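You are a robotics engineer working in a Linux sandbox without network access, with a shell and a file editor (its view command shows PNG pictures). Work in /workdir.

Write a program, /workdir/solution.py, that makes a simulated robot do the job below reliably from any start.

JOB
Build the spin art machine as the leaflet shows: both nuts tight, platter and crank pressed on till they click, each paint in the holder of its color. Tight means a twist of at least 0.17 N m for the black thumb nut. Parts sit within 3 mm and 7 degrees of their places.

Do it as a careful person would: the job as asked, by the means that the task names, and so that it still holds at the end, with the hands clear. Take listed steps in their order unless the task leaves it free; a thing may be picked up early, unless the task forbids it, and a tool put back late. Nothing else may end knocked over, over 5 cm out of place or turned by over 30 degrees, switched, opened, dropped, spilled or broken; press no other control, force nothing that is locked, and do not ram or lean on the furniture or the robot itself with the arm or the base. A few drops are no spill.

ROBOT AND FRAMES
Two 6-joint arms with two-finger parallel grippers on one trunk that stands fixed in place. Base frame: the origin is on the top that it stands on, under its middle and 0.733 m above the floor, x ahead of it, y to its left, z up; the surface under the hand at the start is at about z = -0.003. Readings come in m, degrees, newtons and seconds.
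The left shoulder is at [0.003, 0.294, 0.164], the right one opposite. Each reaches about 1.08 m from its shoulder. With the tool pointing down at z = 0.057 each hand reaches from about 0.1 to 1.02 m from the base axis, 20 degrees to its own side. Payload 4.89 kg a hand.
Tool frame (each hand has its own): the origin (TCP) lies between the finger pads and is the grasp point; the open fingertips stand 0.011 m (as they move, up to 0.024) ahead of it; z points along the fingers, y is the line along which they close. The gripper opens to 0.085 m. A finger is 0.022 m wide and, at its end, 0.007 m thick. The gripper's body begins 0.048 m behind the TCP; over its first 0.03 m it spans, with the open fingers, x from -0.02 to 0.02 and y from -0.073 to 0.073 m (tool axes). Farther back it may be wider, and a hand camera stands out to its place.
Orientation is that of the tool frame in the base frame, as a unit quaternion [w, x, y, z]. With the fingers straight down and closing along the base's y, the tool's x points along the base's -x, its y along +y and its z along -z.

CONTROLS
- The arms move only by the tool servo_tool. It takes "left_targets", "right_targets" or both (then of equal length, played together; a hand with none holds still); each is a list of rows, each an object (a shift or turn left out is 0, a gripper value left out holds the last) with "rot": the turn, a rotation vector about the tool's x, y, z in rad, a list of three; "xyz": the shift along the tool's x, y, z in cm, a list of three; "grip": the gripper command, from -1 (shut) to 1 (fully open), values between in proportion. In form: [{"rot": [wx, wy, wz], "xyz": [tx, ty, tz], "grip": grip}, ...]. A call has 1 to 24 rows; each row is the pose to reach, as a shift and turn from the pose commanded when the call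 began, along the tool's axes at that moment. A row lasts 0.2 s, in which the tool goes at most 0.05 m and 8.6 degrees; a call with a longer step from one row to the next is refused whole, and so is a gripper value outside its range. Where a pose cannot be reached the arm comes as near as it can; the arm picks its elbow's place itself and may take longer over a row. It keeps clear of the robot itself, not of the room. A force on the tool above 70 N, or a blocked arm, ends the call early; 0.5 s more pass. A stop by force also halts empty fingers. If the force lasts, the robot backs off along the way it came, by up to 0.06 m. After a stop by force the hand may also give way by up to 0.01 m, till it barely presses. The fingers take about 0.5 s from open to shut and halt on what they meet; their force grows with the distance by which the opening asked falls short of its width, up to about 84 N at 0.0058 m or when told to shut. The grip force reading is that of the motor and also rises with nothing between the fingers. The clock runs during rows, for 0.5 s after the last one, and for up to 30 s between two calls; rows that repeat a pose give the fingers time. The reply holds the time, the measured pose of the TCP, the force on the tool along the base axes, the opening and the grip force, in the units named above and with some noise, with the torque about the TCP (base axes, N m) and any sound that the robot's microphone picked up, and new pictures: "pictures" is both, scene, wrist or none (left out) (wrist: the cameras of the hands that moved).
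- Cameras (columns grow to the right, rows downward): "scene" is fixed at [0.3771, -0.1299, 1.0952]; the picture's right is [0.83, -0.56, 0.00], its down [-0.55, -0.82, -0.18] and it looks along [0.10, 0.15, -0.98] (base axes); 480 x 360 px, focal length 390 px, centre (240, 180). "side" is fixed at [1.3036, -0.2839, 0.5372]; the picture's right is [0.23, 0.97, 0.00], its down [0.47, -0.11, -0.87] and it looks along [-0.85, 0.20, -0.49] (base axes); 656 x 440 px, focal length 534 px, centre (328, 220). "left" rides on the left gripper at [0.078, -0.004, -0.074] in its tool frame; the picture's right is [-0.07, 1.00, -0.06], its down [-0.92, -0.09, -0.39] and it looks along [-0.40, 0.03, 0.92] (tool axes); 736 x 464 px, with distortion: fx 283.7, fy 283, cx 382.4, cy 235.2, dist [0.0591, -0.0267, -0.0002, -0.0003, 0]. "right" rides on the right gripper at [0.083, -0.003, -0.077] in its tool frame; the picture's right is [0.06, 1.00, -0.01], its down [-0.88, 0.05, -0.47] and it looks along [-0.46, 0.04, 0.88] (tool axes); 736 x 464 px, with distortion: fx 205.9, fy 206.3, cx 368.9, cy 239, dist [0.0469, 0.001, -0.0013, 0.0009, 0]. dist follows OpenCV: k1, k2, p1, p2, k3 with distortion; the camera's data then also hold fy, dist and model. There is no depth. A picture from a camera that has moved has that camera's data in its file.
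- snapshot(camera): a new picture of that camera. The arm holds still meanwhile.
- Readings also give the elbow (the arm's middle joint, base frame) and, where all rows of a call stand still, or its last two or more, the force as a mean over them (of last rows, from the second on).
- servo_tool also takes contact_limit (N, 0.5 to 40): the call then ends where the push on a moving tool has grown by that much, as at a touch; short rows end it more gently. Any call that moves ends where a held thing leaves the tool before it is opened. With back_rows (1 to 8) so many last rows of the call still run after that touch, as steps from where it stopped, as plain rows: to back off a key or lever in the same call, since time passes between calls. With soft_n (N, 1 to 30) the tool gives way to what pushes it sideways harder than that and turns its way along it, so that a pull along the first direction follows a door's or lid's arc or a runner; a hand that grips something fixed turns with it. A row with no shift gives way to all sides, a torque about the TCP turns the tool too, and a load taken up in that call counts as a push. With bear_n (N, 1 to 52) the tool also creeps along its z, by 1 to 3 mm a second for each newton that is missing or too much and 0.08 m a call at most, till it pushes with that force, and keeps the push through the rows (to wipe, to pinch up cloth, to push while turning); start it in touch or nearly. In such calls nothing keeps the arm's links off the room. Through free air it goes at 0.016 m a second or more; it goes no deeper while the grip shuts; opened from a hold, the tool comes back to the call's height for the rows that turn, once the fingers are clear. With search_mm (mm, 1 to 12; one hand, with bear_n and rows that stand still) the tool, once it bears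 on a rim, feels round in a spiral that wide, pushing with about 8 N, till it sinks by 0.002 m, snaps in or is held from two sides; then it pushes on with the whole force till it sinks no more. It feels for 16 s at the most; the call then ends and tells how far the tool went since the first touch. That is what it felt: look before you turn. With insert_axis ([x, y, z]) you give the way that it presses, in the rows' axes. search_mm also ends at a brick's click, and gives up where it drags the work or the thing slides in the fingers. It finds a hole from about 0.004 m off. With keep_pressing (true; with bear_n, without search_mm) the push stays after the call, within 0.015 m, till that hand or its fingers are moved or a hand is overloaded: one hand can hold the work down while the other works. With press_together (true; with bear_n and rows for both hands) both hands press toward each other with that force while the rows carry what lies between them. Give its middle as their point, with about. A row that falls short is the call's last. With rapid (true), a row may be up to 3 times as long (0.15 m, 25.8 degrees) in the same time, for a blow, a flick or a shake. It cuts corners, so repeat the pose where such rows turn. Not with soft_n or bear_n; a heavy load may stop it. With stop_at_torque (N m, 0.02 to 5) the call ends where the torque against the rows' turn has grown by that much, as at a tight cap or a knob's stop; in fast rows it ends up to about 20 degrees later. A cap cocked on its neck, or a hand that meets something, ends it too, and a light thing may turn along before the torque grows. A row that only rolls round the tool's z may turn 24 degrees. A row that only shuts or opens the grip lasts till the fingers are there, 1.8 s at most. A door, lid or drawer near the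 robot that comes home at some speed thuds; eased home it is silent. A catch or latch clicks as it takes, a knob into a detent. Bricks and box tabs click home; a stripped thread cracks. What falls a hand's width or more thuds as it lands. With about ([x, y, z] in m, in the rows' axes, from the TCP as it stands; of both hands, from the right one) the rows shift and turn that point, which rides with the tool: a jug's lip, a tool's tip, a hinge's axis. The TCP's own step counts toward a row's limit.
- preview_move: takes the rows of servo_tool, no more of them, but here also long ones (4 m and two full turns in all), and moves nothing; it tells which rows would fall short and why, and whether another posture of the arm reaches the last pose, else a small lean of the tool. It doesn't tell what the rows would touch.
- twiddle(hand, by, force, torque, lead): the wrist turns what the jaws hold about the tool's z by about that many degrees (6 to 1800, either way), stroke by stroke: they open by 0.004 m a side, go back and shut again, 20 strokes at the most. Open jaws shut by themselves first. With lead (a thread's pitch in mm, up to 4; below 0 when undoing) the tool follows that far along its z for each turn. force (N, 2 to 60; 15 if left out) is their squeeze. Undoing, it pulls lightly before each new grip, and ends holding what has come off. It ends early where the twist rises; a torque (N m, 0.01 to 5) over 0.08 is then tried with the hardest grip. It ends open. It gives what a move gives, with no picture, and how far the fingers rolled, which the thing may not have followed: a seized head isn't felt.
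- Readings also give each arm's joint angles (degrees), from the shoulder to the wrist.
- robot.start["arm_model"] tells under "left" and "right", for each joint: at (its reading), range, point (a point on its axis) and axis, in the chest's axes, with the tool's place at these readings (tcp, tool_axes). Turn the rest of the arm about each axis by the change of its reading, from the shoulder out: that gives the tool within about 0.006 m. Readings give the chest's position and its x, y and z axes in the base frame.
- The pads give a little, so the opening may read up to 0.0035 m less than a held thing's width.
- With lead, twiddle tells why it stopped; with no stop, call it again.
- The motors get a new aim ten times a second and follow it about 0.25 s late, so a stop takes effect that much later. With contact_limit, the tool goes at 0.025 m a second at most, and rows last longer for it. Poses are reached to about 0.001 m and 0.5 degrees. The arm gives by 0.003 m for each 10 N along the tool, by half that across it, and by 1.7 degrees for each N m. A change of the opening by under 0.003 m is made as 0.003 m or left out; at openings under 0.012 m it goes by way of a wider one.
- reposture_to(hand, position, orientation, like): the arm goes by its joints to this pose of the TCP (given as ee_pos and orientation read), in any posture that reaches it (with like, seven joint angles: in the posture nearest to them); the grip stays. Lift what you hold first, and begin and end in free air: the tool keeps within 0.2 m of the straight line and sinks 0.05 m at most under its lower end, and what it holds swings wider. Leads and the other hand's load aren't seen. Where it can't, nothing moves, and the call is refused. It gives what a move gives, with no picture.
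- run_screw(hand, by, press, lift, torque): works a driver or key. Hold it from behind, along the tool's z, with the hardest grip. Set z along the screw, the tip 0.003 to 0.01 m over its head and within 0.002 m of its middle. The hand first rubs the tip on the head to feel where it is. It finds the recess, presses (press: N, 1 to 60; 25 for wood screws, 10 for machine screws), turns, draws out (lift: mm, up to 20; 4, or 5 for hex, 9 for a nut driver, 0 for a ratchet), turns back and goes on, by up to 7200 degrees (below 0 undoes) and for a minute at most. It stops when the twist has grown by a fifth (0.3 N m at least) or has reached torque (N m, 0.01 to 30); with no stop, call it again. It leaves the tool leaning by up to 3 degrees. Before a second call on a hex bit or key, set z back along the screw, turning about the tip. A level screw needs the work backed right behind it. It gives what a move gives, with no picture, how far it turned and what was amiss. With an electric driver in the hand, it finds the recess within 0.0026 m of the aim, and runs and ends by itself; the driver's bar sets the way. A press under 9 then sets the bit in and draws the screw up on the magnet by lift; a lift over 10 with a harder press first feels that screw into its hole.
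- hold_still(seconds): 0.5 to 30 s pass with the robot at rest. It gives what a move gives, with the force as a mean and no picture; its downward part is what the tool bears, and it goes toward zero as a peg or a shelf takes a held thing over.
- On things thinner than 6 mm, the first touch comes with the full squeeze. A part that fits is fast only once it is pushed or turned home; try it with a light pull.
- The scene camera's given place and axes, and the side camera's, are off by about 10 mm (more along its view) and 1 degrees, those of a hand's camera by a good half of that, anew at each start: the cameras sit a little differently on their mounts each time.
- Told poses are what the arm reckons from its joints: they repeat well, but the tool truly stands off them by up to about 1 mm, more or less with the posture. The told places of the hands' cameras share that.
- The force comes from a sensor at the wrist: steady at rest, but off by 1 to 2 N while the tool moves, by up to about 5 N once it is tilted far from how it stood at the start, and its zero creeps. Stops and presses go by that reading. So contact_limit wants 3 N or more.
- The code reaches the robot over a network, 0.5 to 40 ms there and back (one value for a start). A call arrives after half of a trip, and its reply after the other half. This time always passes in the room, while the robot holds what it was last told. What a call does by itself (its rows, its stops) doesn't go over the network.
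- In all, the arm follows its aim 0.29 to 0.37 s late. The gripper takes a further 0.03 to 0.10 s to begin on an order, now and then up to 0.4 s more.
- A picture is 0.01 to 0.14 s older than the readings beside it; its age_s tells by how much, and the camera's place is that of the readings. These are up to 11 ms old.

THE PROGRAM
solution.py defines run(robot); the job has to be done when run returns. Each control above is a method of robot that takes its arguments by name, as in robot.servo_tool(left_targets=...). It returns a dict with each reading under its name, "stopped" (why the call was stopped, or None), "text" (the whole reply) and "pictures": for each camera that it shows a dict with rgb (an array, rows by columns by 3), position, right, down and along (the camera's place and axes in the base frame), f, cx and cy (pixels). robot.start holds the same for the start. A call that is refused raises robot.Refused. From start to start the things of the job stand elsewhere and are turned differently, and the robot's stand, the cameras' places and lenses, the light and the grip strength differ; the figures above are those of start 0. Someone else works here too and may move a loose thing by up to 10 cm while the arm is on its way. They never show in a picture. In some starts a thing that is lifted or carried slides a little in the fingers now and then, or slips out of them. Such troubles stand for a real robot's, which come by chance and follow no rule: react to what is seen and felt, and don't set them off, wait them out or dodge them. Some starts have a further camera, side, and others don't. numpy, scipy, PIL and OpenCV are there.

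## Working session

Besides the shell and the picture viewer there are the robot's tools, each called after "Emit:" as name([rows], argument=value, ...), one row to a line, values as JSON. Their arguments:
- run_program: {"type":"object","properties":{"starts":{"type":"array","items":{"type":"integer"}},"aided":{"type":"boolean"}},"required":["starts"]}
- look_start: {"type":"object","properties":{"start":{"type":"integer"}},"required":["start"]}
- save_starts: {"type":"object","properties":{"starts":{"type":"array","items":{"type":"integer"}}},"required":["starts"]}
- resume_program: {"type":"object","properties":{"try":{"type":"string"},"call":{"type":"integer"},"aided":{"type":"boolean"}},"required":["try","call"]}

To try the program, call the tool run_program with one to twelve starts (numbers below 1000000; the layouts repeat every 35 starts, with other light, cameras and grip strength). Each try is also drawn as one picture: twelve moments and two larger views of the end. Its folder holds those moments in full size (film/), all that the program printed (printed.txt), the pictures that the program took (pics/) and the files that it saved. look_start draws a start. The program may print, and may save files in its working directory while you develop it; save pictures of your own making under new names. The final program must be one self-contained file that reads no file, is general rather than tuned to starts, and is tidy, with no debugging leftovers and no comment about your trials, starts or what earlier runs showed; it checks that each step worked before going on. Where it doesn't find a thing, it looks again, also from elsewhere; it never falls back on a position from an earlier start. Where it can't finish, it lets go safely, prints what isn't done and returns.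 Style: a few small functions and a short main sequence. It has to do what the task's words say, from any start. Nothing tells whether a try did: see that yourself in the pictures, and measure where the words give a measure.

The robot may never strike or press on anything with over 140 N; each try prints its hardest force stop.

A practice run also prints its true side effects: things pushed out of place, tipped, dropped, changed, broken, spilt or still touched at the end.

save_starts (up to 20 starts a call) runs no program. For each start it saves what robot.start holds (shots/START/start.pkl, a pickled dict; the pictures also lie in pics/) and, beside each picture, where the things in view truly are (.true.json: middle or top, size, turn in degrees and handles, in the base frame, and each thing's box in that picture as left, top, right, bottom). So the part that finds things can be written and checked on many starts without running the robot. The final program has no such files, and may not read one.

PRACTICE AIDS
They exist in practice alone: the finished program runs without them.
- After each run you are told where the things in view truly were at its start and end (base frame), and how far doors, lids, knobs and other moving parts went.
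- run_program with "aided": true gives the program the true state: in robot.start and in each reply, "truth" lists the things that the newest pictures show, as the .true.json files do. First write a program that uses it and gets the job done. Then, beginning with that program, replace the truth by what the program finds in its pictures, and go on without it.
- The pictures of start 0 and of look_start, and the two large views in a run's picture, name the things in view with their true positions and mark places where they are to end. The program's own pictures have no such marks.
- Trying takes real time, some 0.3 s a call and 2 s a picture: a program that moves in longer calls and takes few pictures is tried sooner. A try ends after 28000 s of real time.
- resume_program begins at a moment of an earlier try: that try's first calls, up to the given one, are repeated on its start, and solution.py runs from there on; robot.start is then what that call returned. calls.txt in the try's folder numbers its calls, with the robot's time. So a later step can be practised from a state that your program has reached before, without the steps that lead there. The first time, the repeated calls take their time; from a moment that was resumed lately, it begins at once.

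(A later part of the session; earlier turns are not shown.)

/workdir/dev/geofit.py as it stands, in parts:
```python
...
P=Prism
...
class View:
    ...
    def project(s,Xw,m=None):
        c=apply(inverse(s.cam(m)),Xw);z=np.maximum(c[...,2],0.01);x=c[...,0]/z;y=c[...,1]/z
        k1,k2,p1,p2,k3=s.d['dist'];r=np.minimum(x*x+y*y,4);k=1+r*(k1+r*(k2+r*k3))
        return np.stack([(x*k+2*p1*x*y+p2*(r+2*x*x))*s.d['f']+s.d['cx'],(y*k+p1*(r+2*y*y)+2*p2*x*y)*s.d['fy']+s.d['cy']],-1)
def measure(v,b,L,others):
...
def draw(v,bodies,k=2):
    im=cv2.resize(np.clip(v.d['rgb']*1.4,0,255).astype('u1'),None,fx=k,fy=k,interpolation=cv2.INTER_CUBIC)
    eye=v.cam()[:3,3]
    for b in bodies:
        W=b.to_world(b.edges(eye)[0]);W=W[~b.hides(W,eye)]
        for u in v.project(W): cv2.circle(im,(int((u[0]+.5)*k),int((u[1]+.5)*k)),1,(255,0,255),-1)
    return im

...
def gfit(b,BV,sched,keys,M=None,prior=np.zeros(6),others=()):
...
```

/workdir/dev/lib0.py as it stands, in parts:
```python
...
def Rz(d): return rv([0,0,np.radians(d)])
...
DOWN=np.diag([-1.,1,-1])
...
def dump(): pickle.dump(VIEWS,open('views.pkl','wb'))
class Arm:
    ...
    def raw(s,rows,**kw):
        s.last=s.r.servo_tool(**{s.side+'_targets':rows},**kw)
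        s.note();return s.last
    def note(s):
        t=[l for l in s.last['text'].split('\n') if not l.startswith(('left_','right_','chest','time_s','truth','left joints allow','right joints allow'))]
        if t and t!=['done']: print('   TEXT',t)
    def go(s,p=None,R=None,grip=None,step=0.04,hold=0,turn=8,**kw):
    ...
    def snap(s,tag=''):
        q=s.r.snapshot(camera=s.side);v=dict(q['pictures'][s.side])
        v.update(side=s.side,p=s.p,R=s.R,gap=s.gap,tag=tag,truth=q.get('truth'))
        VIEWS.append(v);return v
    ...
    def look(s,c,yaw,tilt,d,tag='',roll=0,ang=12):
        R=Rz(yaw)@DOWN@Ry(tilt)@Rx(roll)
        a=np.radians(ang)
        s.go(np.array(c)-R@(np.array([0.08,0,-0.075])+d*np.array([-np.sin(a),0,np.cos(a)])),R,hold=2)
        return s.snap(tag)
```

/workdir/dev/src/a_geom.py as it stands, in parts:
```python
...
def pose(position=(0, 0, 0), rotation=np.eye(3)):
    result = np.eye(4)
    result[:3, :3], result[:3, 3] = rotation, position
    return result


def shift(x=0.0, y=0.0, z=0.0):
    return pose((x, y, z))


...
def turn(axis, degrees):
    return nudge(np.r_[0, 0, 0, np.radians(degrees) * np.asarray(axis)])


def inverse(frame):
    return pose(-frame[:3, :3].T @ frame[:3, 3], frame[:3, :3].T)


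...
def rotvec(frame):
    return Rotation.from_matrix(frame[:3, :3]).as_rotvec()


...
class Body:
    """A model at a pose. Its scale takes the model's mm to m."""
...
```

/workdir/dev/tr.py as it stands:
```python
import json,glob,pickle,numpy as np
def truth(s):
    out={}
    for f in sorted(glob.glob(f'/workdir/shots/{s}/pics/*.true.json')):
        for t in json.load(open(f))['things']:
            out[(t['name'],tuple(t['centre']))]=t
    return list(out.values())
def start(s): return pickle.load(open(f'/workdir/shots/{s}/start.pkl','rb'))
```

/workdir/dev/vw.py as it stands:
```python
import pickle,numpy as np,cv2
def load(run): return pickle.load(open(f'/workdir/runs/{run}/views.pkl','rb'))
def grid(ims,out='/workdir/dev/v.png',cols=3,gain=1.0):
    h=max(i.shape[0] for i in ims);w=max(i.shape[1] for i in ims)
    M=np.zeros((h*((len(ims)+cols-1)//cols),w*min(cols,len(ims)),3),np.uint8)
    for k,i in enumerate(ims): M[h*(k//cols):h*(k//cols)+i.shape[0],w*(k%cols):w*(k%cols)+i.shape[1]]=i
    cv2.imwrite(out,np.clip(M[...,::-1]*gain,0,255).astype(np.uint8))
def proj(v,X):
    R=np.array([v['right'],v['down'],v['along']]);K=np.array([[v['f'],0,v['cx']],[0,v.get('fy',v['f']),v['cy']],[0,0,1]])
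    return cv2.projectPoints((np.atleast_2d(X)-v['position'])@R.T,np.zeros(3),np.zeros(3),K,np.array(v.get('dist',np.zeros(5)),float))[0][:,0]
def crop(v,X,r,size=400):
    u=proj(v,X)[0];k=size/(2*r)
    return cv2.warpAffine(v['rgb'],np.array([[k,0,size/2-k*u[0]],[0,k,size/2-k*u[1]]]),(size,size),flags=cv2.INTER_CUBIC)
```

View /workdir/dev/v.png

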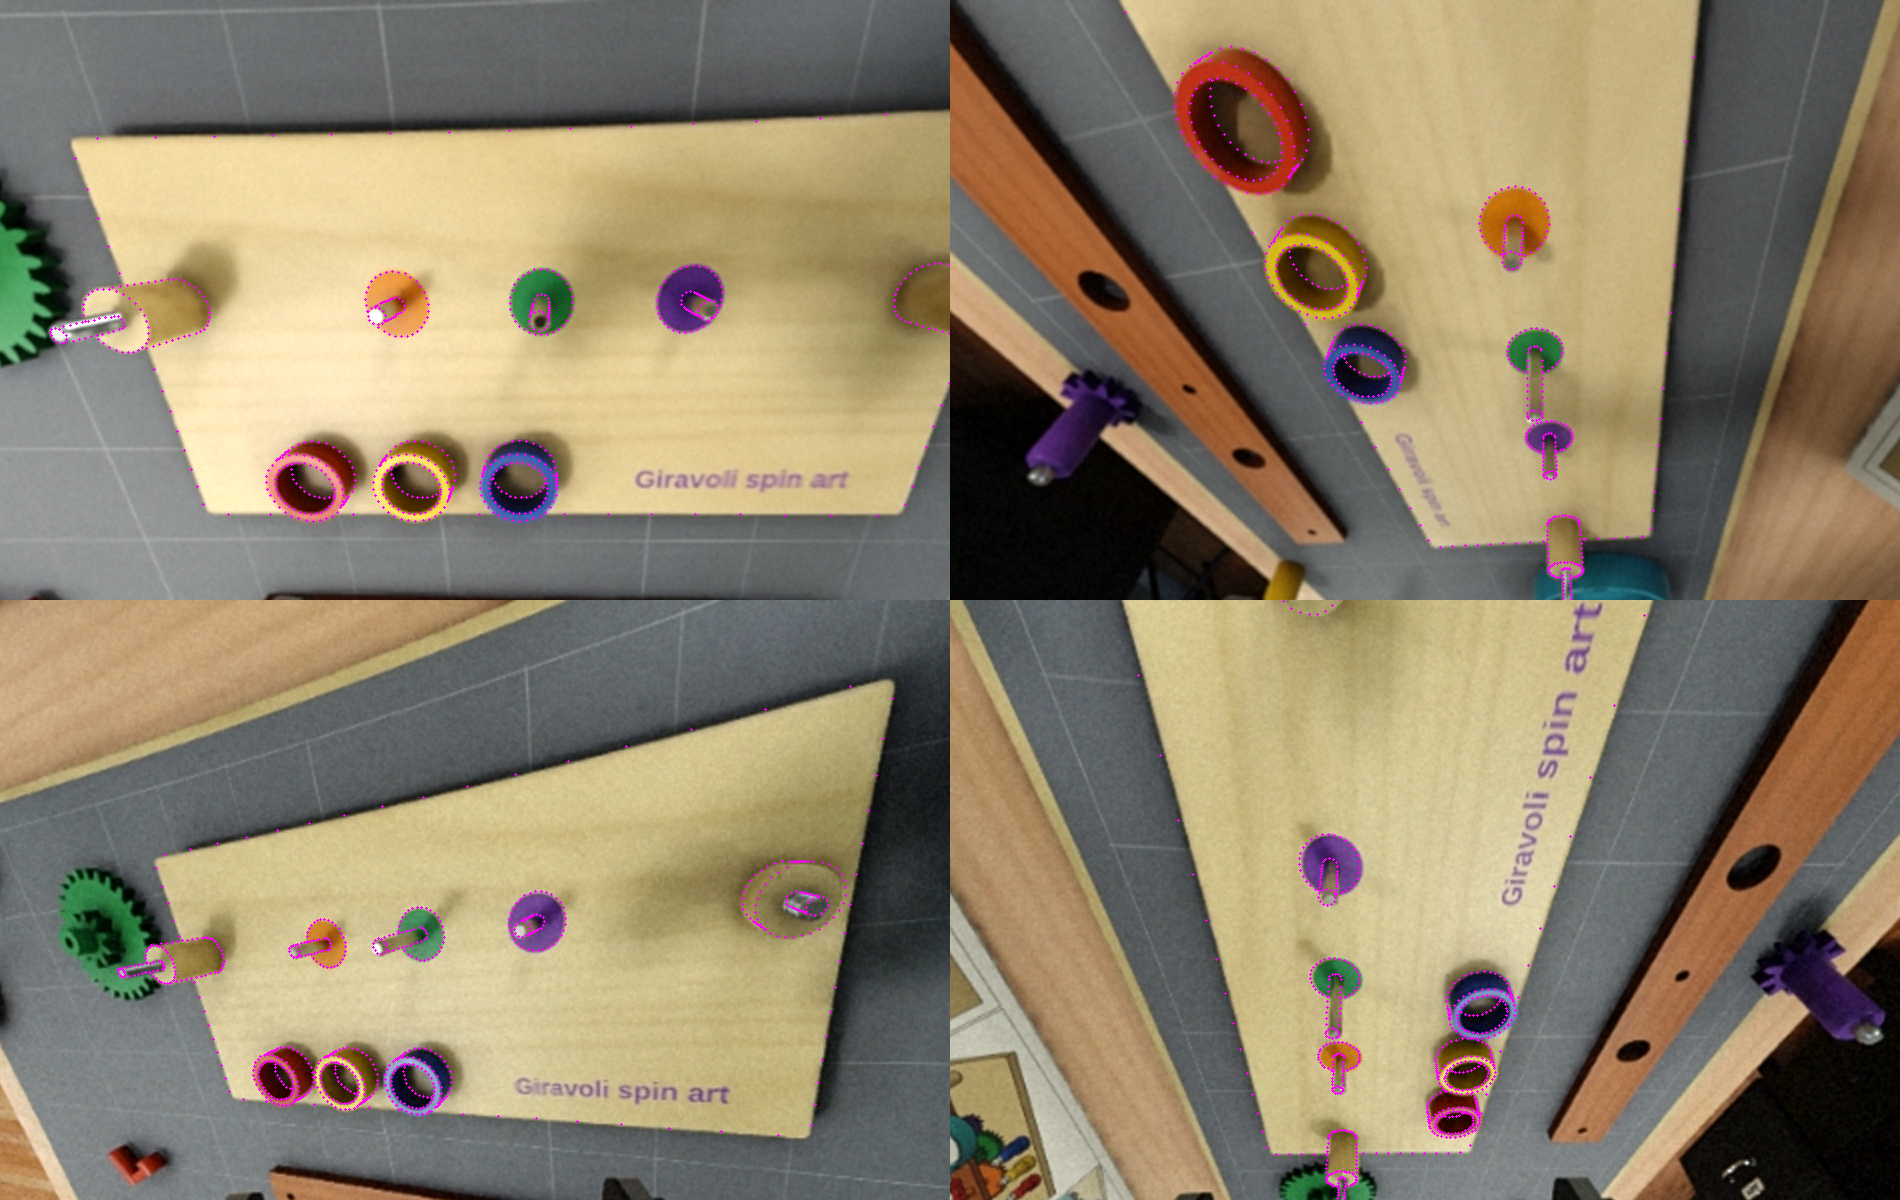

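```bash
cd /workdir/dev && cat > geofit2.py <<'EOF'
from geofit import *
import pickle
D=load('006_start4');M,BF=pickle.load(open('cal4.pkl','rb'))
V=[View(d,M[d['side']]) for d in D[:45]]
S=0.965e-3
B=[P(2,-14,0,y=-20,hx=156,hy=72),P(12,0,0,x=-54.8),P(12,0,0),P(12,0,0,x=54.8),
 P(16,0,14,x=-100,y=-72,bore=12.3),P(16,0,14,x=-55,y=-72,bore=12.3),P(16,0,14,x=-10,y=-72,bore=12.3),
 P(10,0,32,x=-137.5),P(10,0,32,x=137.5),P(3,0,25,x=-54.8),P(3,0,39),P(3,0,25,x=54.8)]
keys=[(i,k) for i,p in enumerate(B) for k in (['y','hx','hy','z0'] if i==0 else ['r']+(['x','y'] if i!=2 else [])+(['z1'] if i>3 else [])+(['bore'] if p.bore else [])) if (i,k)!=(1,'y')]
for side in('left','right'):
    BV=[v for v in V if v.d['tag']=='base' and v.d['side']==side]
    b=gfit(Body('base',B,BF,S),BV,((4,0),(3,0),(2,1),(2,1),(2,1)),keys,M)
    for v in BV:
        import io,contextlib
        with contextlib.redirect_stdout(io.StringIO()): c=gfit(b,[v],((3,0),(2,0),(2,0)),[])
        print('  view',((c.position-b.position)*1e3).round(2),np.degrees(rotvec(c.frame@inverse(b.frame))).round(2))
SH={'gear bridge':[P(0.5,0,10,hx=152,hy=18.5),P(8.5,10,10,x=-54.8),P(8.5,10,10,x=54.8),P(3.5,10,10),P(3.5,10,10,x=-137.5),P(3.5,10,10,x=137.5)],
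'purple gear':[P(18,0,10,teeth=10),P(8,10,52),P(3.7,52,60)],
'green gear':[P(42,0,10,teeth=26),P(18,10,21,teeth=10),P(8,21,31,bore=3.3)],
'orange gear':[P(42,11,21,teeth=26),P(8,21,52),P(3.7,52,60)],
'splash guard':[P(52.5,0,30,bore=49),P(49,0,3,bore=8.8)],
'white platter':[P(39,0,4),P(7.5,4,26)],
'yellow paint dropper':[P(12,0,40),P(7,44,51),P(2.3,51,60)],
'black thumb nut':[P(12.6,0,16,bore=3.2)],
'red crank':[P(9,0,15),P(7.5,0,34,x=33.5),P(0.3,0,7,x=16.5,hx=16.5,hy=6)]}
tr={t['name']:t for t in D[0]['truth'][::-1]}
import tr as T
tr={t['name']:t for t in T.truth(4)}
tr['black thumb nut']['centre']=[0.466,-0.339,0.018]
ims=[]
for n,sh in SH.items():
    t=tr[n];c=np.array(t['centre']);h=max(p.z1 for p in sh)
    BV=[v for v in V if v.d['tag']==n]
    F=pose(c)@turn(Z,t['yaw'])@shift(z=-h*S/2)
    if n=='red crank':
        C=[pose(c)@turn(Z,t['yaw']+a)@turn(X,s)@shift(x=-16*S,z=-17*S) for a in(0,180) for s in(90,-90)]
    else: C=[F@turn(Z,a) for a in(np.arange(0,36,1.) if sh[0].teeth==10 else np.arange(0,180,1.) if sh[0].teeth else [0])]
    sc=[sum(measure(v,Body(n,sh,F,S),1.5,[])[3].sum() for v in BV) for F in C]
    print('phase',np.argmax(sc));F=C[np.argmax(sc)]
    keys=[]
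    for i,p in enumerate(sh):
        keys+=[(i,'hy')] if p.hx else [(i,'r')]
        if p.hx and i==0: keys+=[(i,'hx')]
        if p.x and not p.hx: keys+=[(i,'x')]
        if p.bore: keys+=[(i,'bore')]
        if p.z1>p.z0 and not(i==0 and p.teeth): keys+=[[(i,'z1')]+[(j,'z0') for j,q in enumerate(sh) if q.z0==p.z1]+[(j,'z1') for j,q in enumerate(sh) if q.z0==q.z1==p.z1]]
    if 'dropper' in n: keys+=[(1,'z0')]
    b=gfit(Body(n,sh,F,S),BV,((4,0),(3,0),(3,1),(2,1),(2,1),(1.5,1)),keys)
    for v in BV:
        u=v.project(c[None])[0];k=3 if max(t['size'])>0.07 else 5
        im=draw(v,[b],k);ims.append(cv2.getRectSubPix(im,(320,320),(u[0]*k,u[1]*k))[::-1,::-1])
grid(ims[3:],cols=6)
EOF
python3 geofit2.py
```

```text
4 0.285 [ 3.29 -3.12  7.71  5.68 -6.1  -2.15] [ 4.18  8.52 -9.75 -1.2   7.37  1.83] [0.4894 0.001  0.025 ] 0.11
3 0.274 [ 3.23 -3.11  7.73  5.8  -5.78 -2.32] [ 4.18  8.52 -9.75 -1.2   7.37  1.83] [0.4894 0.001  0.025 ] 0.12
2 0.198 [ 3.22 -3.26  7.98  5.52 -5.81 -1.84] [ 4.18  8.52 -9.75 -1.2   7.37  1.83] [0.4893 0.0011 0.0251] 0.16
2 0.198 [ 3.22 -3.25  7.99  5.52 -5.83 -1.71] [ 4.18  8.52 -9.75 -1.2   7.37  1.83] [0.4893 0.0011 0.0251] 0.17
2 0.198 [ 3.21 -3.26  7.99  5.47 -5.76 -1.9 ] [ 4.18  8.52 -9.75 -1.2   7.37  1.83] [0.4893 0.0011 0.0251] 0.18
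base 0.198 [0.4893 0.0011 0.0251] 0.18 96.8
    {'r': 2.0, 'z0': -14.0, 'y': -19.63, 'hx': 155.08, 'hy': 71.37}
    {'r': 11.81, 'x': -54.7}
    {'r': 11.77}
    {'r': 11.78, 'x': 54.7, 'y': -0.01}
    {'r': 15.98, 'z1': 13.78, 'x': -100.09, 'y': -72.06, 'bore': 12.23}
    {'r': 16.03, 'z1': 13.83, 'x': -55.07, 'y': -72.11, 'bore': 12.2}
    {'r': 15.93, 'z1': 13.61, 'x': -9.99, 'y': -72.17, 'bore': 12.16}
    {'r': 9.98, 'z1': 31.94, 'x': -137.35, 'y': -0.12}
    {'r': 10.09, 'z1': 32.09, 'x': 137.33, 'y': -0.03}
    {'r': 2.95, 'z1': 24.68, 'x': -54.74, 'y': -0.04}
    {'r': 3.04, 'z1': 36.87, 'x': -0.06, 'y': -0.06}
    {'r': 3.07, 'z1': 23.52, 'x': 54.65, 'y': 0.01}
  view [ 0.02  0.05 -0.08] [0.08 0.08 0.02]
  view [-0.09  0.07 -0.08] [ 0.01 -0.   -0.  ]
  view [-0.08  0.04 -0.48] [-0.   -0.28 -0.02]
  view [0.12 0.1  0.03] [ 0.   -0.09 -0.04]
  view [-0.12 -0.03  0.2 ] [ 0.09  0.1  -0.02]
  view [-0.09 -0.11  0.4 ] [-0.14  0.17 -0.02]
  view [ 0.11  0.01 -0.23] [ 0.1  -0.22  0.02]
  view [ 0.03 -0.01 -0.09] [ 0.02  0.1  -0.02]
  view [ 0.21 -0.13 -0.14] [-0.01 -0.1  -0.06]
4 0.274 [ 3.21 -3.26  7.99  5.47 -5.76 -1.9 ] [  4.43   8.62 -10.29  -2.63   5.03   2.67] [0.4901 0.0005 0.025 ] 0.14
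3 0.259 [ 3.21 -3.26  7.99  5.47 -5.76 -1.9 ] [  4.4    8.58 -10.27  -2.73   5.33   1.49] [4.901e-01 4.000e-04 2.500e-02] 0.16
2 0.199 [ 3.21 -3.26  7.99  5.47 -5.76 -1.9 ] [  4.4    8.65 -11.13  -2.96   5.57   1.12] [0.4898 0.0005 0.025 ] 0.12
2 0.195 [ 3.21 -3.26  7.99  5.47 -5.76 -1.9 ] [  4.39   8.63 -11.16  -3.06   5.59   1.14] [0.4898 0.0005 0.025 ] 0.13
2 0.195 [ 3.21 -3.26  7.99  5.47 -5.76 -1.9 ] [  4.39   8.63 -11.16  -3.06   5.58   1.19] [0.4898 0.0005 0.025 ] 0.12
base 0.195 [0.4898 0.0005 0.025 ] 0.12 96.9
    {'r': 2.0, 'z0': -14.0, 'y': -19.94, 'hx': 155.93, 'hy': 71.79}
    {'r': 11.95, 'x': -55.05}
    {'r': 11.88}
    {'r': 11.9, 'x': 54.98, 'y': -0.01}
    {'r': 16.08, 'z1': 14.06, 'x': -100.69, 'y': -72.45, 'bore': 12.39}
    {'r': 16.08, 'z1': 14.03, 'x': -55.44, 'y': -72.52, 'bore': 12.38}
    {'r': 16.07, 'z1': 13.87, 'x': -10.12, 'y': -72.57, 'bore': 12.33}
    {'r': 10.02, 'z1': 32.42, 'x': -137.98, 'y': -0.08}
    {'r': 10.1, 'z1': 32.45, 'x': 137.9, 'y': -0.14}
    {'r': 2.97, 'z1': 24.53, 'x': -55.07, 'y': -0.03}
    {'r': 3.01, 'z1': 38.62, 'x': 0.03, 'y': 0.02}
    {'r': 2.92, 'z1': 25.32, 'x': 55.05, 'y': -0.14}
  view [-0.01 -0.16 -0.01] [0.12 0.17 0.04]
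  view [-0.01 -0.06  0.02] [ 0.05 -0.02  0.03]
  view [ 0.04  0.02 -0.02] [ 0.02 -0.13  0.02]
  view [-0.23 -0.05  0.18] [-0.09  0.15  0.03]
  view [ 0.25 -0.08  0.46] [ 0.25 -0.02  0.04]
  view [-0.28 -0.07  0.12] [-0.13  0.15  0.  ]
  view [-0.24  0.16 -0.14] [-0.06 -0.18  0.02]
  view [0.48 0.13 0.09] [ 0.02 -0.09  0.07]
  view [ 0.08 -0.01 -0.05] [ 0.07 -0.07 -0.06]
phase 0
gear bridge 0.128 [0.6574 0.0208 0.0184] 0.23 95.8
    {'r': 0.5, 'z1': 0.76, 'hx': 151.97, 'hy': 18.65}
    {'r': 9.38, 'z0': 0.76, 'z1': 0.76, 'x': -54.53}
    {'r': 9.42, 'z0': 0.76, 'z1': 0.76, 'x': 54.79}
    {'r': 3.13, 'z0': 0.76, 'z1': 0.76}
    {'r': 3.12, 'z0': 0.76, 'z1': 0.76, 'x': -137.31}
    {'r': 3.24, 'z0': 0.76, 'z1': 0.76, 'x': 137.31}
phase 10
purple gear 0.249 [0.7137 0.0311 0.0082] 0.34 -26.6
    {'r': 18.98, 'z1': 10.0, 'teeth': 10.0}
    {'r': 8.78, 'z0': 10.0, 'z1': 51.62}
    {'r': 3.05, 'z0': 51.62, 'z1': 60.91}
phase 55
green gear 0.291 [ 0.5009 -0.2243  0.0086] 0.04 68.1
    {'r': 42.36, 'z1': 10.0, 'teeth': 26.0}
    {'r': 17.93, 'z0': 10.0, 'z1': 19.86, 'teeth': 10.0}
    {'r': 8.0, 'z0': 19.86, 'z1': 32.11, 'bore': 3.05}
phase 152
orange gear 0.275 [ 0.5508 -0.4187  0.0065] 0.07 -129.7
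    {'r': 42.19, 'z0': 11.0, 'z1': 21.0, 'teeth': 26.0}
    {'r': 8.96, 'z0': 21.0, 'z1': 54.58}
    {'r': 3.05, 'z0': 54.58, 'z1': 63.38}
phase 0
splash guard 0.157 [0.442  0.2376 0.0137] 0.1 132.7
    {'r': 52.14, 'z1': 26.36, 'bore': 48.8}
    {'r': 48.98, 'z1': 0.25, 'bore': 9.59}
phase 0
white platter 0.174 [0.4667 0.4058 0.0106] 0.26 84.0
    {'r': 39.37, 'z1': 3.56}
    {'r': 7.77, 'z0': 3.56, 'z1': 24.63}
phase 0
yellow paint dropper 0.236 [0.6885 0.22   0.0063] 0.78 60.9
    {'r': 11.91, 'z1': 41.69}
    {'r': 7.28, 'z0': 46.6, 'z1': 53.73}
    {'r': 2.08, 'z0': 53.73, 'z1': 63.61}
phase 0
black thumb nut 0.289 [ 0.4654 -0.3404  0.0069] 1.63 -73.0
    {'r': 12.42, 'z1': 18.95, 'bore': 3.24}
phase 0
red crank 0.282 [ 0.683  -0.2468  0.0177] 90.61 -57.2
    {'r': 8.63, 'z1': 13.4}
    {'r': 7.99, 'z1': 32.95, 'x': 33.25}
    {'r': 0.3, 'z1': 7.54, 'x': 16.5, 'hx': 16.5, 'hy': 5.08}
```

View /workdir/dev/v.png

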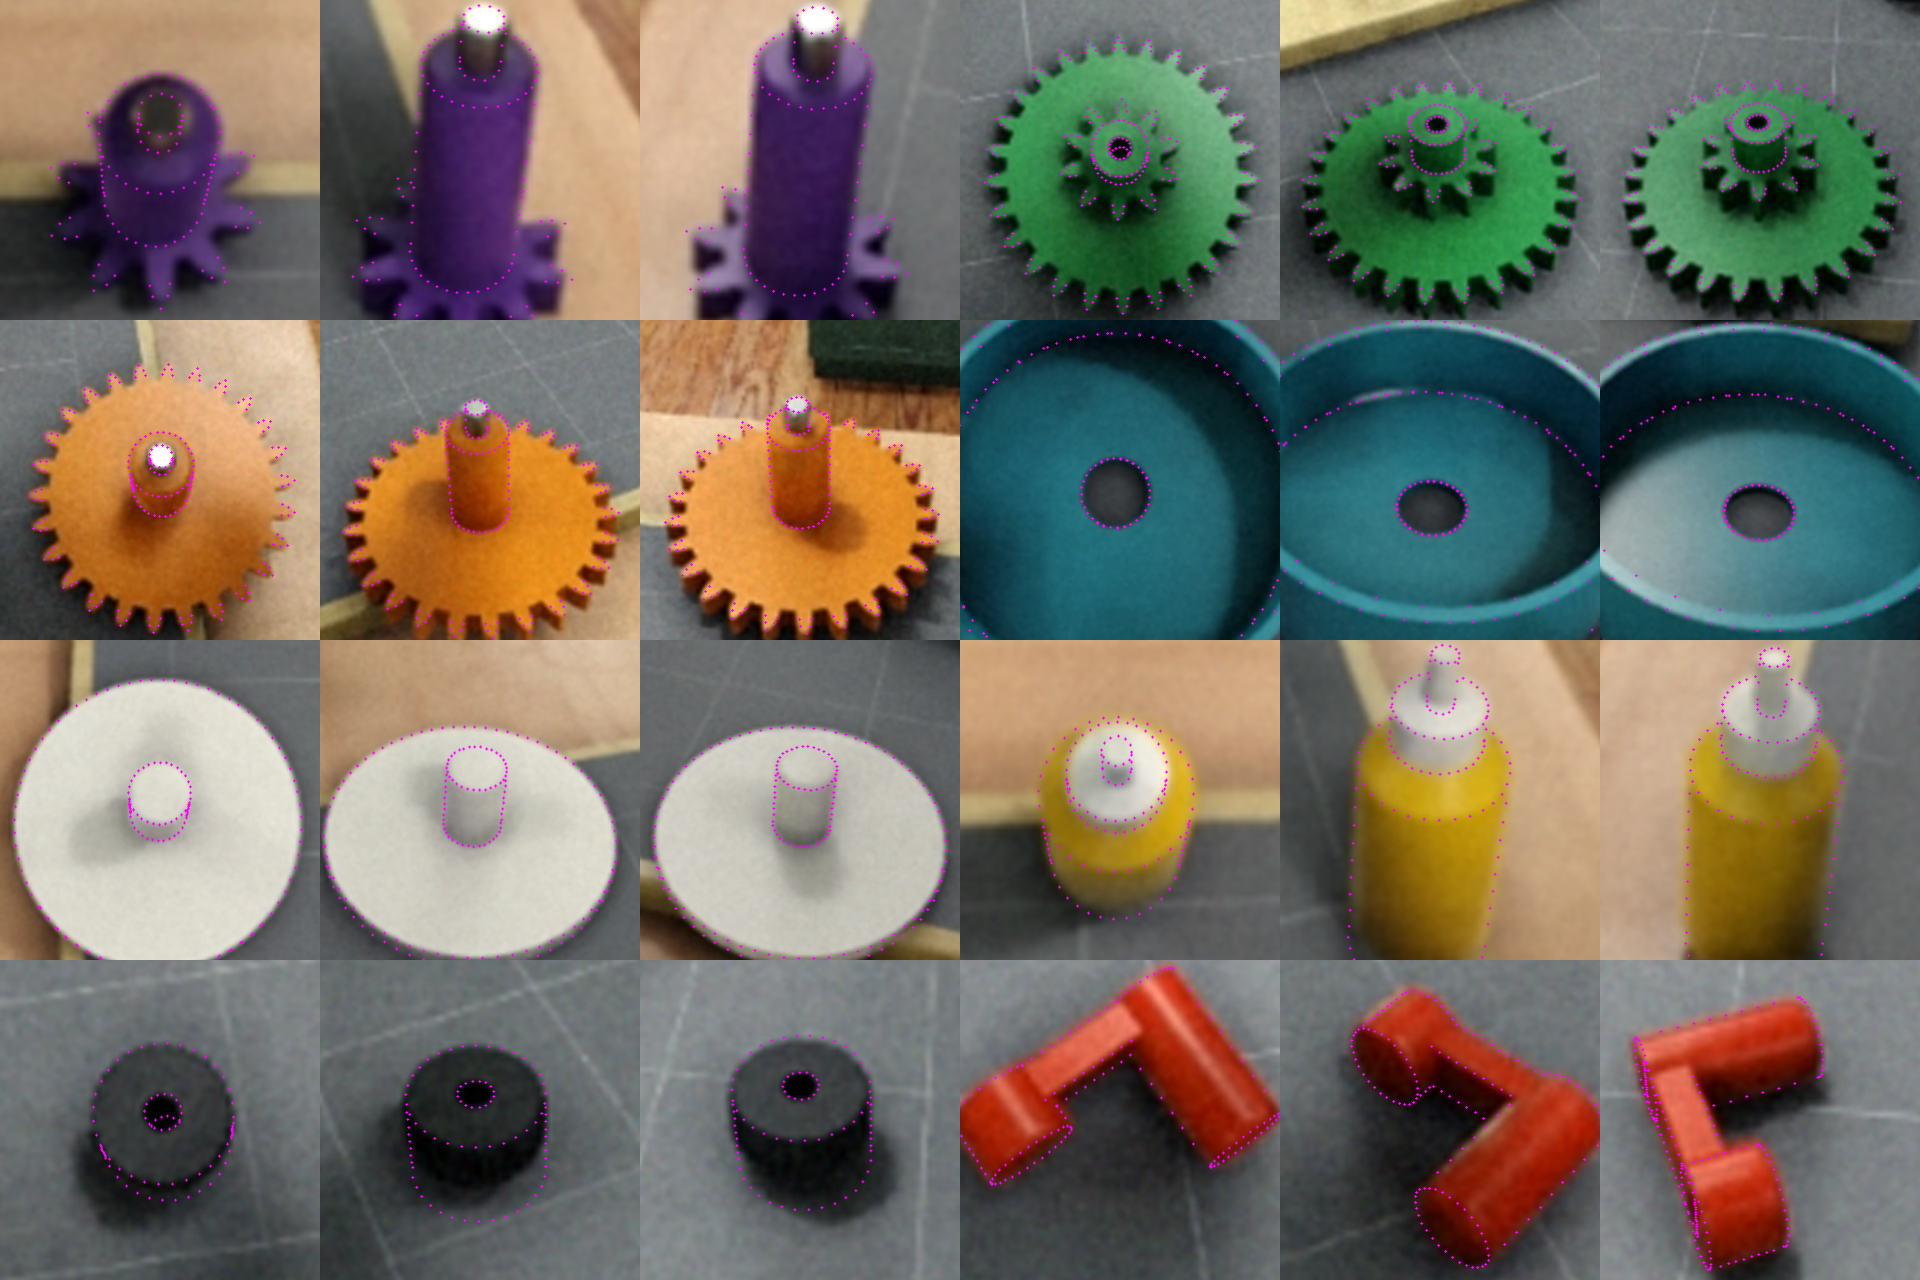

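```bash
cd /workdir && cat dev/lib0.py > solution.py && cat > dev/exp1.py <<'EOF'
S=0.965e-3
def tip(g): return 0.024-0.05715+np.sqrt(0.05715**2-(g/2-0.006)**2)
BASE={'left':np.array([0.4893,0.0011,0.0251]),'right':np.array([0.4898,0.0005,0.025])}
def bp(A,x,y=0,z=0): return BASE[A.side]+Rz(96.85)@np.array([x,y,z])*S
def up(z): return np.array([0,0,z])
def exact(A,p,R):
    A.go(p,R,hold=1);A.go(p,R,hold=1)
def pick(A,p,yaw,w,zt,grip=0):
    R=Rz(yaw)@DOWN
    q=np.array([p[0],p[1],0.010+zt*S+tip(w)])
    A.go([A.p[0],A.p[1],0.16]);A.go([q[0],q[1],0.16],R,grip=w+0.02)
    A.go(q+up(0.03),R,hold=1);A.snap('pre');A.go(q,R,step=0.01,hold=1);A.show('at')
    A.raw([{'grip':grip/0.0425-1}]*2);A.show('grip');A.snap('grip')
    A.go([q[0],q[1],0.16],R,hold=1);A.show('lift');A.snap('lift')
    return zt*S+tip(w)
def put(A,t,yaw,h,depth,w,release=True):
    R=Rz(yaw)@DOWN;q=t+up(h)
    A.go([q[0],q[1],0.16],R);exact(A,q+up(depth+0.004),R);A.snap('over');A.show('over')
    A.go(q-up(0.003),R,step=0.002,contact_limit=6);A.show('down rest %.1f'%((A.p[2]-q[2])*1e3))
    if A.p[2]-q[2]>depth-0.003:
        A.raw([{}]*3,bear_n=10,search_mm=3);A.show('search rest %s'%((A.p-q)*1e3).round(1))
    if A.p[2]-q[2]>0.002 and release:
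        A.raw([{'rot':[0,0,np.radians(a)]} for a in(3,6,9,6,3,0,-3,-6,-9,-5,0)],bear_n=4);A.show('wiggle rest %s'%((A.p-q)*1e3).round(1))
    A.snap('in')
    if release: let(A,w)
    return q
def let(A,w):
    A.raw([{'grip':(w+0.012)/0.0425-1}]*2);A.go([A.p[0],A.p[1],0.16],hold=1);A.snap('after')
def show(A,B,tag):
    p,R=A.p,A.R;pb,Rb=B.p,B.R
    s=1 if A.side=='left' else -1
    A.go([0.58,s*0.1,0.27]);B.go([0.58,-s*0.25,0.25],Rz(s*90)@DOWN)
    B.look([0.58,s*0.1,0.24],s*90,-85,0.17,tag,ang=20)
    B.go([0.58,-s*0.25,0.25],Rz(s*90)@DOWN);B.go(pb,Rb)
EOF
cat dev/exp1.py >> solution.py; cat >> solution.py <<'EOF'
def run(robot):
  try:
    L=Arm(robot,'left');R=Arm(robot,'right')
    PL,PR=[0.5,0.45,0.25],[0.5,-0.45,0.25]
    R.go(PR)
    for g in(0.085,0.036,0.016):
        L.go(bp(L,80,-60,8)+up(tip(g)),DOWN,grip=g,hold=3)
        L.go(L.p-up(0.015),step=0.001,contact_limit=4);L.raw([{}]*3);L.show('touch %.4f'%(L.p[2]-tip(g)));L.go(L.p+up(0.02))
    h=pick(L,[0.7137,0.0311],7,0.0174,32);show(L,R,'show');put(L,bp(L,54.8),7,h,0.025,0.0174);L.go(PL)
    h=pick(R,[0.5009,-0.2243],7,0.0154,19.5);put(R,bp(R,0),7,h,0.039,0.0154)
    h=pick(R,[0.5508,-0.4187],7,0.0174,32);show(R,L,'show');put(R,bp(R,-54.8),7,h,0.025,0.0174);R.go(PR)
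    h=pick(L,[0.6574,0.0208],95.8-180,0.0367,1.5);put(L,bp(L,0,0,32),96.85-180,h,0.027,0.0367);L.go(PL,DOWN)
    h=pick(R,[0.4654,-0.3404],7,0.024,5);show(R,L,'show');put(R,bp(R,-137.5,0,42),7,h,0.014,0.024,False)
    for k in range(3):
        R.last=robot.twiddle(hand='right',by=1800,force=20,torque=0.25,lead=1.0);R.note();R.show('twiddle');R.snap('tw')
        if 'twist' in R.last['text']: break
    let(R,0.024);R.go(PR)
  finally: dump()
EOF
```

```text
(no output)
```

Emit:
run_program(starts=[4], aided=true)

```text
start 4: the program ran to its end; ended at 355 s after 132 calls; force stops 0; side effects: none; picture: runs/007_start4/film.png
truly, at the start (base frame, m): spin art base middle [0.509, 0.003, 0.043], turned 97.0 degrees; purple gear middle [0.715, 0.031, 0.039], turned -45.0 degrees; green gear middle [0.501, -0.224, 0.025], turned 13.0 degrees; orange gear middle [0.551, -0.418, 0.039], turned 78.0 degrees; gear bridge middle [0.658, 0.021, 0.015], turned 96.0 degrees; splash guard middle [0.443, 0.237, 0.025], turned 161.0 degrees; red paint dropper middle [0.645, 0.387, 0.039], turned -49.0 degrees; yellow paint dropper middle [0.69, 0.22, 0.039], turned 51.0 degrees; blue paint dropper middle [0.627, 0.342, 0.039], turned -38.0 degrees; black thumb nut middle [0.466, -0.339, 0.018], turned -168.0 degrees; black thumb nut middle [0.652, 0.433, 0.018], turned -71.0 degrees; white platter middle [0.468, 0.406, 0.023], turned 120.0 degrees; red crank middle [0.678, -0.269, 0.018], turned -57.0 degrees; grey work board middle [0.554, 0.008, 0.004], turned 97.0 degrees; spin art leaflet middle [0.234, -0.107, 0.131], turned 92.0 degrees
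truly, at the end (base frame, m): spin art base middle [0.509, 0.002, 0.043], turned 97.0 degrees; purple gear middle [0.483, 0.053, 0.054], turned 3.0 degrees; green gear middle [0.49, 0.0, 0.04], turned -3.0 degrees; orange gear middle [0.496, -0.052, 0.054], turned 78.0 degrees; gear bridge middle [0.49, 0.0, 0.061], turned 96.0 degrees; splash guard middle [0.443, 0.237, 0.025], turned 161.0 degrees; red paint dropper middle [0.645, 0.387, 0.039], turned -49.0 degrees; yellow paint dropper middle [0.69, 0.22, 0.039], turned 51.0 degrees; blue paint dropper middle [0.628, 0.342, 0.039], turned -38.0 degrees; black thumb nut middle [0.505, -0.131, 0.074], turned -161.0 degrees; black thumb nut middle [0.652, 0.433, 0.018], turned -71.0 degrees; white platter middle [0.468, 0.406, 0.023], turned 120.0 degrees; red crank middle [0.678, -0.269, 0.018], turned -57.0 degrees; purple t-shirt middle [0.306, 0.547, 0.03], its own corners (two of the hem, then the upper outer ends) [[0.391, 0.566, -0.001], [0.319, 0.543, -0.001], [0.248, 0.64, -0.001], [0.373, 0.479, -0.001]], the middle of its top edge [0.215, 0.562, 0.0], 21% lying open
69 gf 34.2 None {}
over t 134.4 pos [0.4891, 0.001, 0.1116] F [0.0, 0.0, -0.5] M [0.01, -0.02, -0.01] gap 0.0369 gf 35.1 None {}
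   TEXT ["stopped in row 18 (left hand): the force on the tool changed by as much as was asked; the commanded pose now lies on the row's line, as far along as the tool got"]
down rest 0.6 t 138.8 pos [0.4896, 0.0016, 0.0807] F [-0.9, 0.7, 3.3] M [0.06, 0.01, 0.05] gap 0.0369 gf 35.1 stopped in row 18 (left hand): the force on the tool changed by as much as was asked; the commanded pose now lies on the row's line, as far along as the tool got {'stopped in row 18 (left hand)': "the force on the tool changed by as much as was asked; the commanded pose now lies on the row's line, as far along as the tool got"}
at t 150.0 pos [0.4652, -0.3404, 0.0385] F [0.1, 0.2, 0.2] M [-0.04, 0.01, 0.01] gap 0.044 gf 0.1 None {}
grip t 151.3 pos [0.4652, -0.3404, 0.0386] F [0.4, 0.1, 0.3] M [-0.01, 0.05, 0.01] gap 0.0239 gf 34.8 None {}
lift t 153.0 pos [0.4657, -0.3398, 0.1601] F [0.6, 0.2, -0.2] M [-0.04, 0.07, 0.0] gap 0.0239 gf 35.2 None {}
over t 171.6 pos [0.5049, -0.1312, 0.1123] F [0.6, 0.3, -0.1] M [-0.04, 0.08, 0.01] gap 0.0239 gf 35.2 None {}
   TEXT ["stopped in row 8 (right hand): the force on the tool changed by as much as was asked; the commanded pose now lies on the row's line, as far along as the tool got"]
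down rest 6.8 t 173.7 pos [0.5056, -0.1311, 0.1008] F [-0.7, -0.9, 1.2] M [0.14, -0.03, 0.03] gap 0.0239 gf 34.6 stopped in row 8 (right hand): the force on the tool changed by as much as was asked; the commanded pose now lies on the row's line, as far along as the tool got {'stopped in row 8 (right hand)': "the force on the tool changed by as much as was asked; the commanded pose now lies on the row's line, as far along as the tool got"}
   TEXT ['fingers rolled: 1040.0', 'strokes: 7']
twiddle t 235.6 pos [0.5059, -0.1308, 0.0988] F [0.4, 0.1, 0.1] M [-0.02, 0.05, 0.0] gap 0.0357 gf 0.1 None {'fingers rolled': 1040.0, 'strokes': 7}
   TEXT ['fingers rolled: 900.0', 'strokes: 6']
twiddle t 296.2 pos [0.5055, -0.1313, 0.0964] F [0.7, -0.3, -0.4] M [0.05, 0.08, -0.01] gap 0.0357 gf 0.0 None {'fingers rolled': 900.0, 'strokes': 6}
   TEXT ['fingers rolled: 546.0', 'strokes: 6', 'stopped: the twist at the wrist rose to the torque asked for']
twiddle t 349.9 pos [0.5054, -0.1311, 0.0942] F [0.2, 0.0, -0.2] M [0.0, 0.01, 0.0] gap 0.0357 gf 0.0 the twist at the wrist rose to the torque asked for {'fingers rolled': 546.0, 'strokes': 6}
```

```bash
cd /workdir; grep -v "TEXT \[\"stopped in row" runs/007_start4/printed.txt | cut -c1-170 | head -34; cd dev; python3 -c "
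from vw import *
V=load('007_start4')
print([(i,v['tag']) for i,v in enumerate(V)])
ims=[crop(v,[0.58,-0.1 if v['side']=='left' else 0.1,0.24],55,460)[::-1,::-1] for v in V if v['tag']=='show']
ims+=[v['rgb'][:,60:680] for v in V if v['tag'] in('over',)]+[V[-1]['rgb'][:,60:680]]
grid(ims,cols=3,gain=1.7)
"
```

```text
touch 0.0247 t 8.4 pos [0.5366, 0.0846, 0.0355] F [-0.9, 0.0, 1.8] M [0.02, -0.03, 0.0] gap 0.0853 gf 0.2 None {}
touch 0.0250 t 14.6 pos [0.5377, 0.0844, 0.0477] F [-0.5, 0.2, 0.6] M [0.01, -0.07, 0.01] gap 0.0369 gf 0.2 None {}
touch 0.0250 t 21.0 pos [0.5377, 0.0854, 0.049] F [-0.2, -0.2, 0.0] M [0.02, -0.05, 0.0] gap 0.0155 gf 0.1 None {}
at t 27.7 pos [0.7144, 0.0314, 0.0648] F [-0.6, 0.3, 0.3] M [-0.04, -0.11, 0.0] gap 0.0375 gf 0.0 None {}
grip t 29.0 pos [0.7144, 0.0315, 0.0649] F [-0.5, 0.6, 0.5] M [-0.05, -0.09, -0.01] gap 0.017 gf 34.9 None {}
lift t 30.5 pos [0.7135, 0.0308, 0.1602] F [0.1, 0.5, -0.5] M [-0.06, -0.01, 0.0] gap 0.017 gf 34.8 None {}
over t 48.5 pos [0.4831, 0.0538, 0.1092] F [-0.2, -0.2, 0.1] M [0.03, -0.04, 0.01] gap 0.017 gf 34.7 None {}
down rest 0.8 t 52.7 pos [0.4835, 0.0528, 0.0807] F [-0.1, 0.0, 0.7] M [0.02, -0.04, 0.02] gap 0.017 gf 34.4 stopped in row 17 (left hand): the force on the tool changed 
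at t 64.5 pos [0.5006, -0.2244, 0.0524] F [0.1, 0.0, 0.5] M [-0.01, 0.0, 0.02] gap 0.0347 gf 0.0 None {}
grip t 65.8 pos [0.5006, -0.2244, 0.0524] F [0.3, 0.6, 0.7] M [-0.06, 0.05, 0.02] gap 0.0152 gf 34.8 None {}
lift t 67.2 pos [0.501, -0.2245, 0.1603] F [0.2, 0.2, -0.6] M [-0.03, 0.03, 0.0] gap 0.0152 gf 34.7 None {}
over t 71.4 pos [0.49, 0.0011, 0.1108] F [0.0, -0.4, 0.1] M [0.04, -0.01, 0.02] gap 0.0152 gf 34.1 None {}
down rest 0.1 t 77.0 pos [0.4892, 0.0005, 0.0679] F [0.6, 0.2, 1.2] M [0.01, 0.07, 0.01] gap 0.0152 gf 35.4 stopped in row 24 (right hand): the force on the tool changed 
at t 86.2 pos [0.5508, -0.4183, 0.065] F [0.4, 0.2, 0.1] M [-0.04, 0.06, 0.02] gap 0.0372 gf 0.1 None {}
grip t 87.5 pos [0.5508, -0.4184, 0.0652] F [-0.1, -0.3, 1.3] M [-0.05, -0.02, 0.01] gap 0.017 gf 34.9 None {}
lift t 89.0 pos [0.5512, -0.4183, 0.1598] F [0.2, 0.2, -1.3] M [-0.03, 0.03, 0.0] gap 0.017 gf 34.5 None {}
over t 108.4 pos [0.4959, -0.0523, 0.1093] F [0.6, 0.2, 0.1] M [-0.04, 0.09, 0.01] gap 0.017 gf 34.4 None {}
down rest 9.0 t 111.7 pos [0.4966, -0.0517, 0.0888] F [0.8, 0.2, 1.2] M [-0.01, 0.07, 0.02] gap 0.017 gf 34.9 stopped in row 14 (right hand): the force on the tool change
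wiggle rest [0.4 0.2 0.8] t 114.6 pos [0.4965, -0.0518, 0.0806] F [-0.9, 0.1, 2.9] M [-0.07, -0.06, 0.04] gap 0.017 gf 35.0 None {}
at t 127.5 pos [0.6572, 0.021, 0.0339] F [-0.1, -0.2, 0.3] M [0.03, -0.04, 0.0] gap 0.0567 gf 0.2 None {}
grip t 128.8 pos [0.6573, 0.021, 0.0343] F [-0.3, -0.6, 0.0] M [0.09, -0.06, 0.01] gap 0.0369 gf 34.4 None {}
lift t 130.5 pos [0.6579, 0.0203, 0.1606] F [-0.1, -0.3, -0.8] M [0.02, -0.01, -0.01] gap 0.0369 gf 34.2 None {}
over t 134.4 pos [0.4891, 0.001, 0.1116] F [0.0, 0.0, -0.5] M [0.01, -0.02, -0.01] gap 0.0369 gf 35.1 None {}
down rest 0.6 t 138.8 pos [0.4896, 0.0016, 0.0807] F [-0.9, 0.7, 3.3] M [0.06, 0.01, 0.05] gap 0.0369 gf 35.1 stopped in row 18 (left hand): the force on the tool changed
at t 150.0 pos [0.4652, -0.3404, 0.0385] F [0.1, 0.2, 0.2] M [-0.04, 0.01, 0.01] gap 0.044 gf 0.1 None {}
grip t 151.3 pos [0.4652, -0.3404, 0.0386] F [0.4, 0.1, 0.3] M [-0.01, 0.05, 0.01] gap 0.0239 gf 34.8 None {}
lift t 153.0 pos [0.4657, -0.3398, 0.1601] F [0.6, 0.2, -0.2] M [-0.04, 0.07, 0.0] gap 0.0239 gf 35.2 None {}
over t 171.6 pos [0.5049, -0.1312, 0.1123] F [0.6, 0.3, -0.1] M [-0.04, 0.08, 0.01] gap 0.0239 gf 35.2 None {}
down rest 6.8 t 173.7 pos [0.5056, -0.1311, 0.1008] F [-0.7, -0.9, 1.2] M [0.14, -0.03, 0.03] gap 0.0239 gf 34.6 stopped in row 8 (right hand): the force on the tool chan
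   TEXT ['fingers rolled: 1040.0', 'strokes: 7']
twiddle t 235.6 pos [0.5059, -0.1308, 0.0988] F [0.4, 0.1, 0.1] M [-0.02, 0.05, 0.0] gap 0.0357 gf 0.1 None {'fingers rolled': 1040.0, 'strokes': 7}
   TEXT ['fingers rolled: 900.0', 'strokes: 6']
twiddle t 296.2 pos [0.5055, -0.1313, 0.0964] F [0.7, -0.3, -0.4] M [0.05, 0.08, -0.01] gap 0.0357 gf 0.0 None {'fingers rolled': 900.0, 'strokes': 6}
   TEXT ['fingers rolled: 546.0', 'strokes: 6', 'stopped: the twist at the wrist rose to the torque asked for']
[(0, 'pre'), (1, 'grip'), (2, 'lift'), (3, 'show'), (4, 'over'), (5, 'in'), (6, 'after'), (7, 'pre'), (8, 'grip'), (9, 'lift'), (10, 'over'), (11, 'in'), (12, 'after'), (13, 'pre'), (14, 'grip'), (15, 'lift'), (16, 'show'), (17, 'over'), (18, 'in'), (19, 'after'), (20, 'pre'), (21, 'grip'), (22, 'lift'), (23, 'over'), (24, 'in'), (25, 'after'), (26, 'pre'), (27, 'grip'), (28, 'lift'), (29, 'show'), (30, 'over'), (31, 'in'), (32, 'tw'), (33, 'tw'), (34, 'tw'), (35, 'after')]
```

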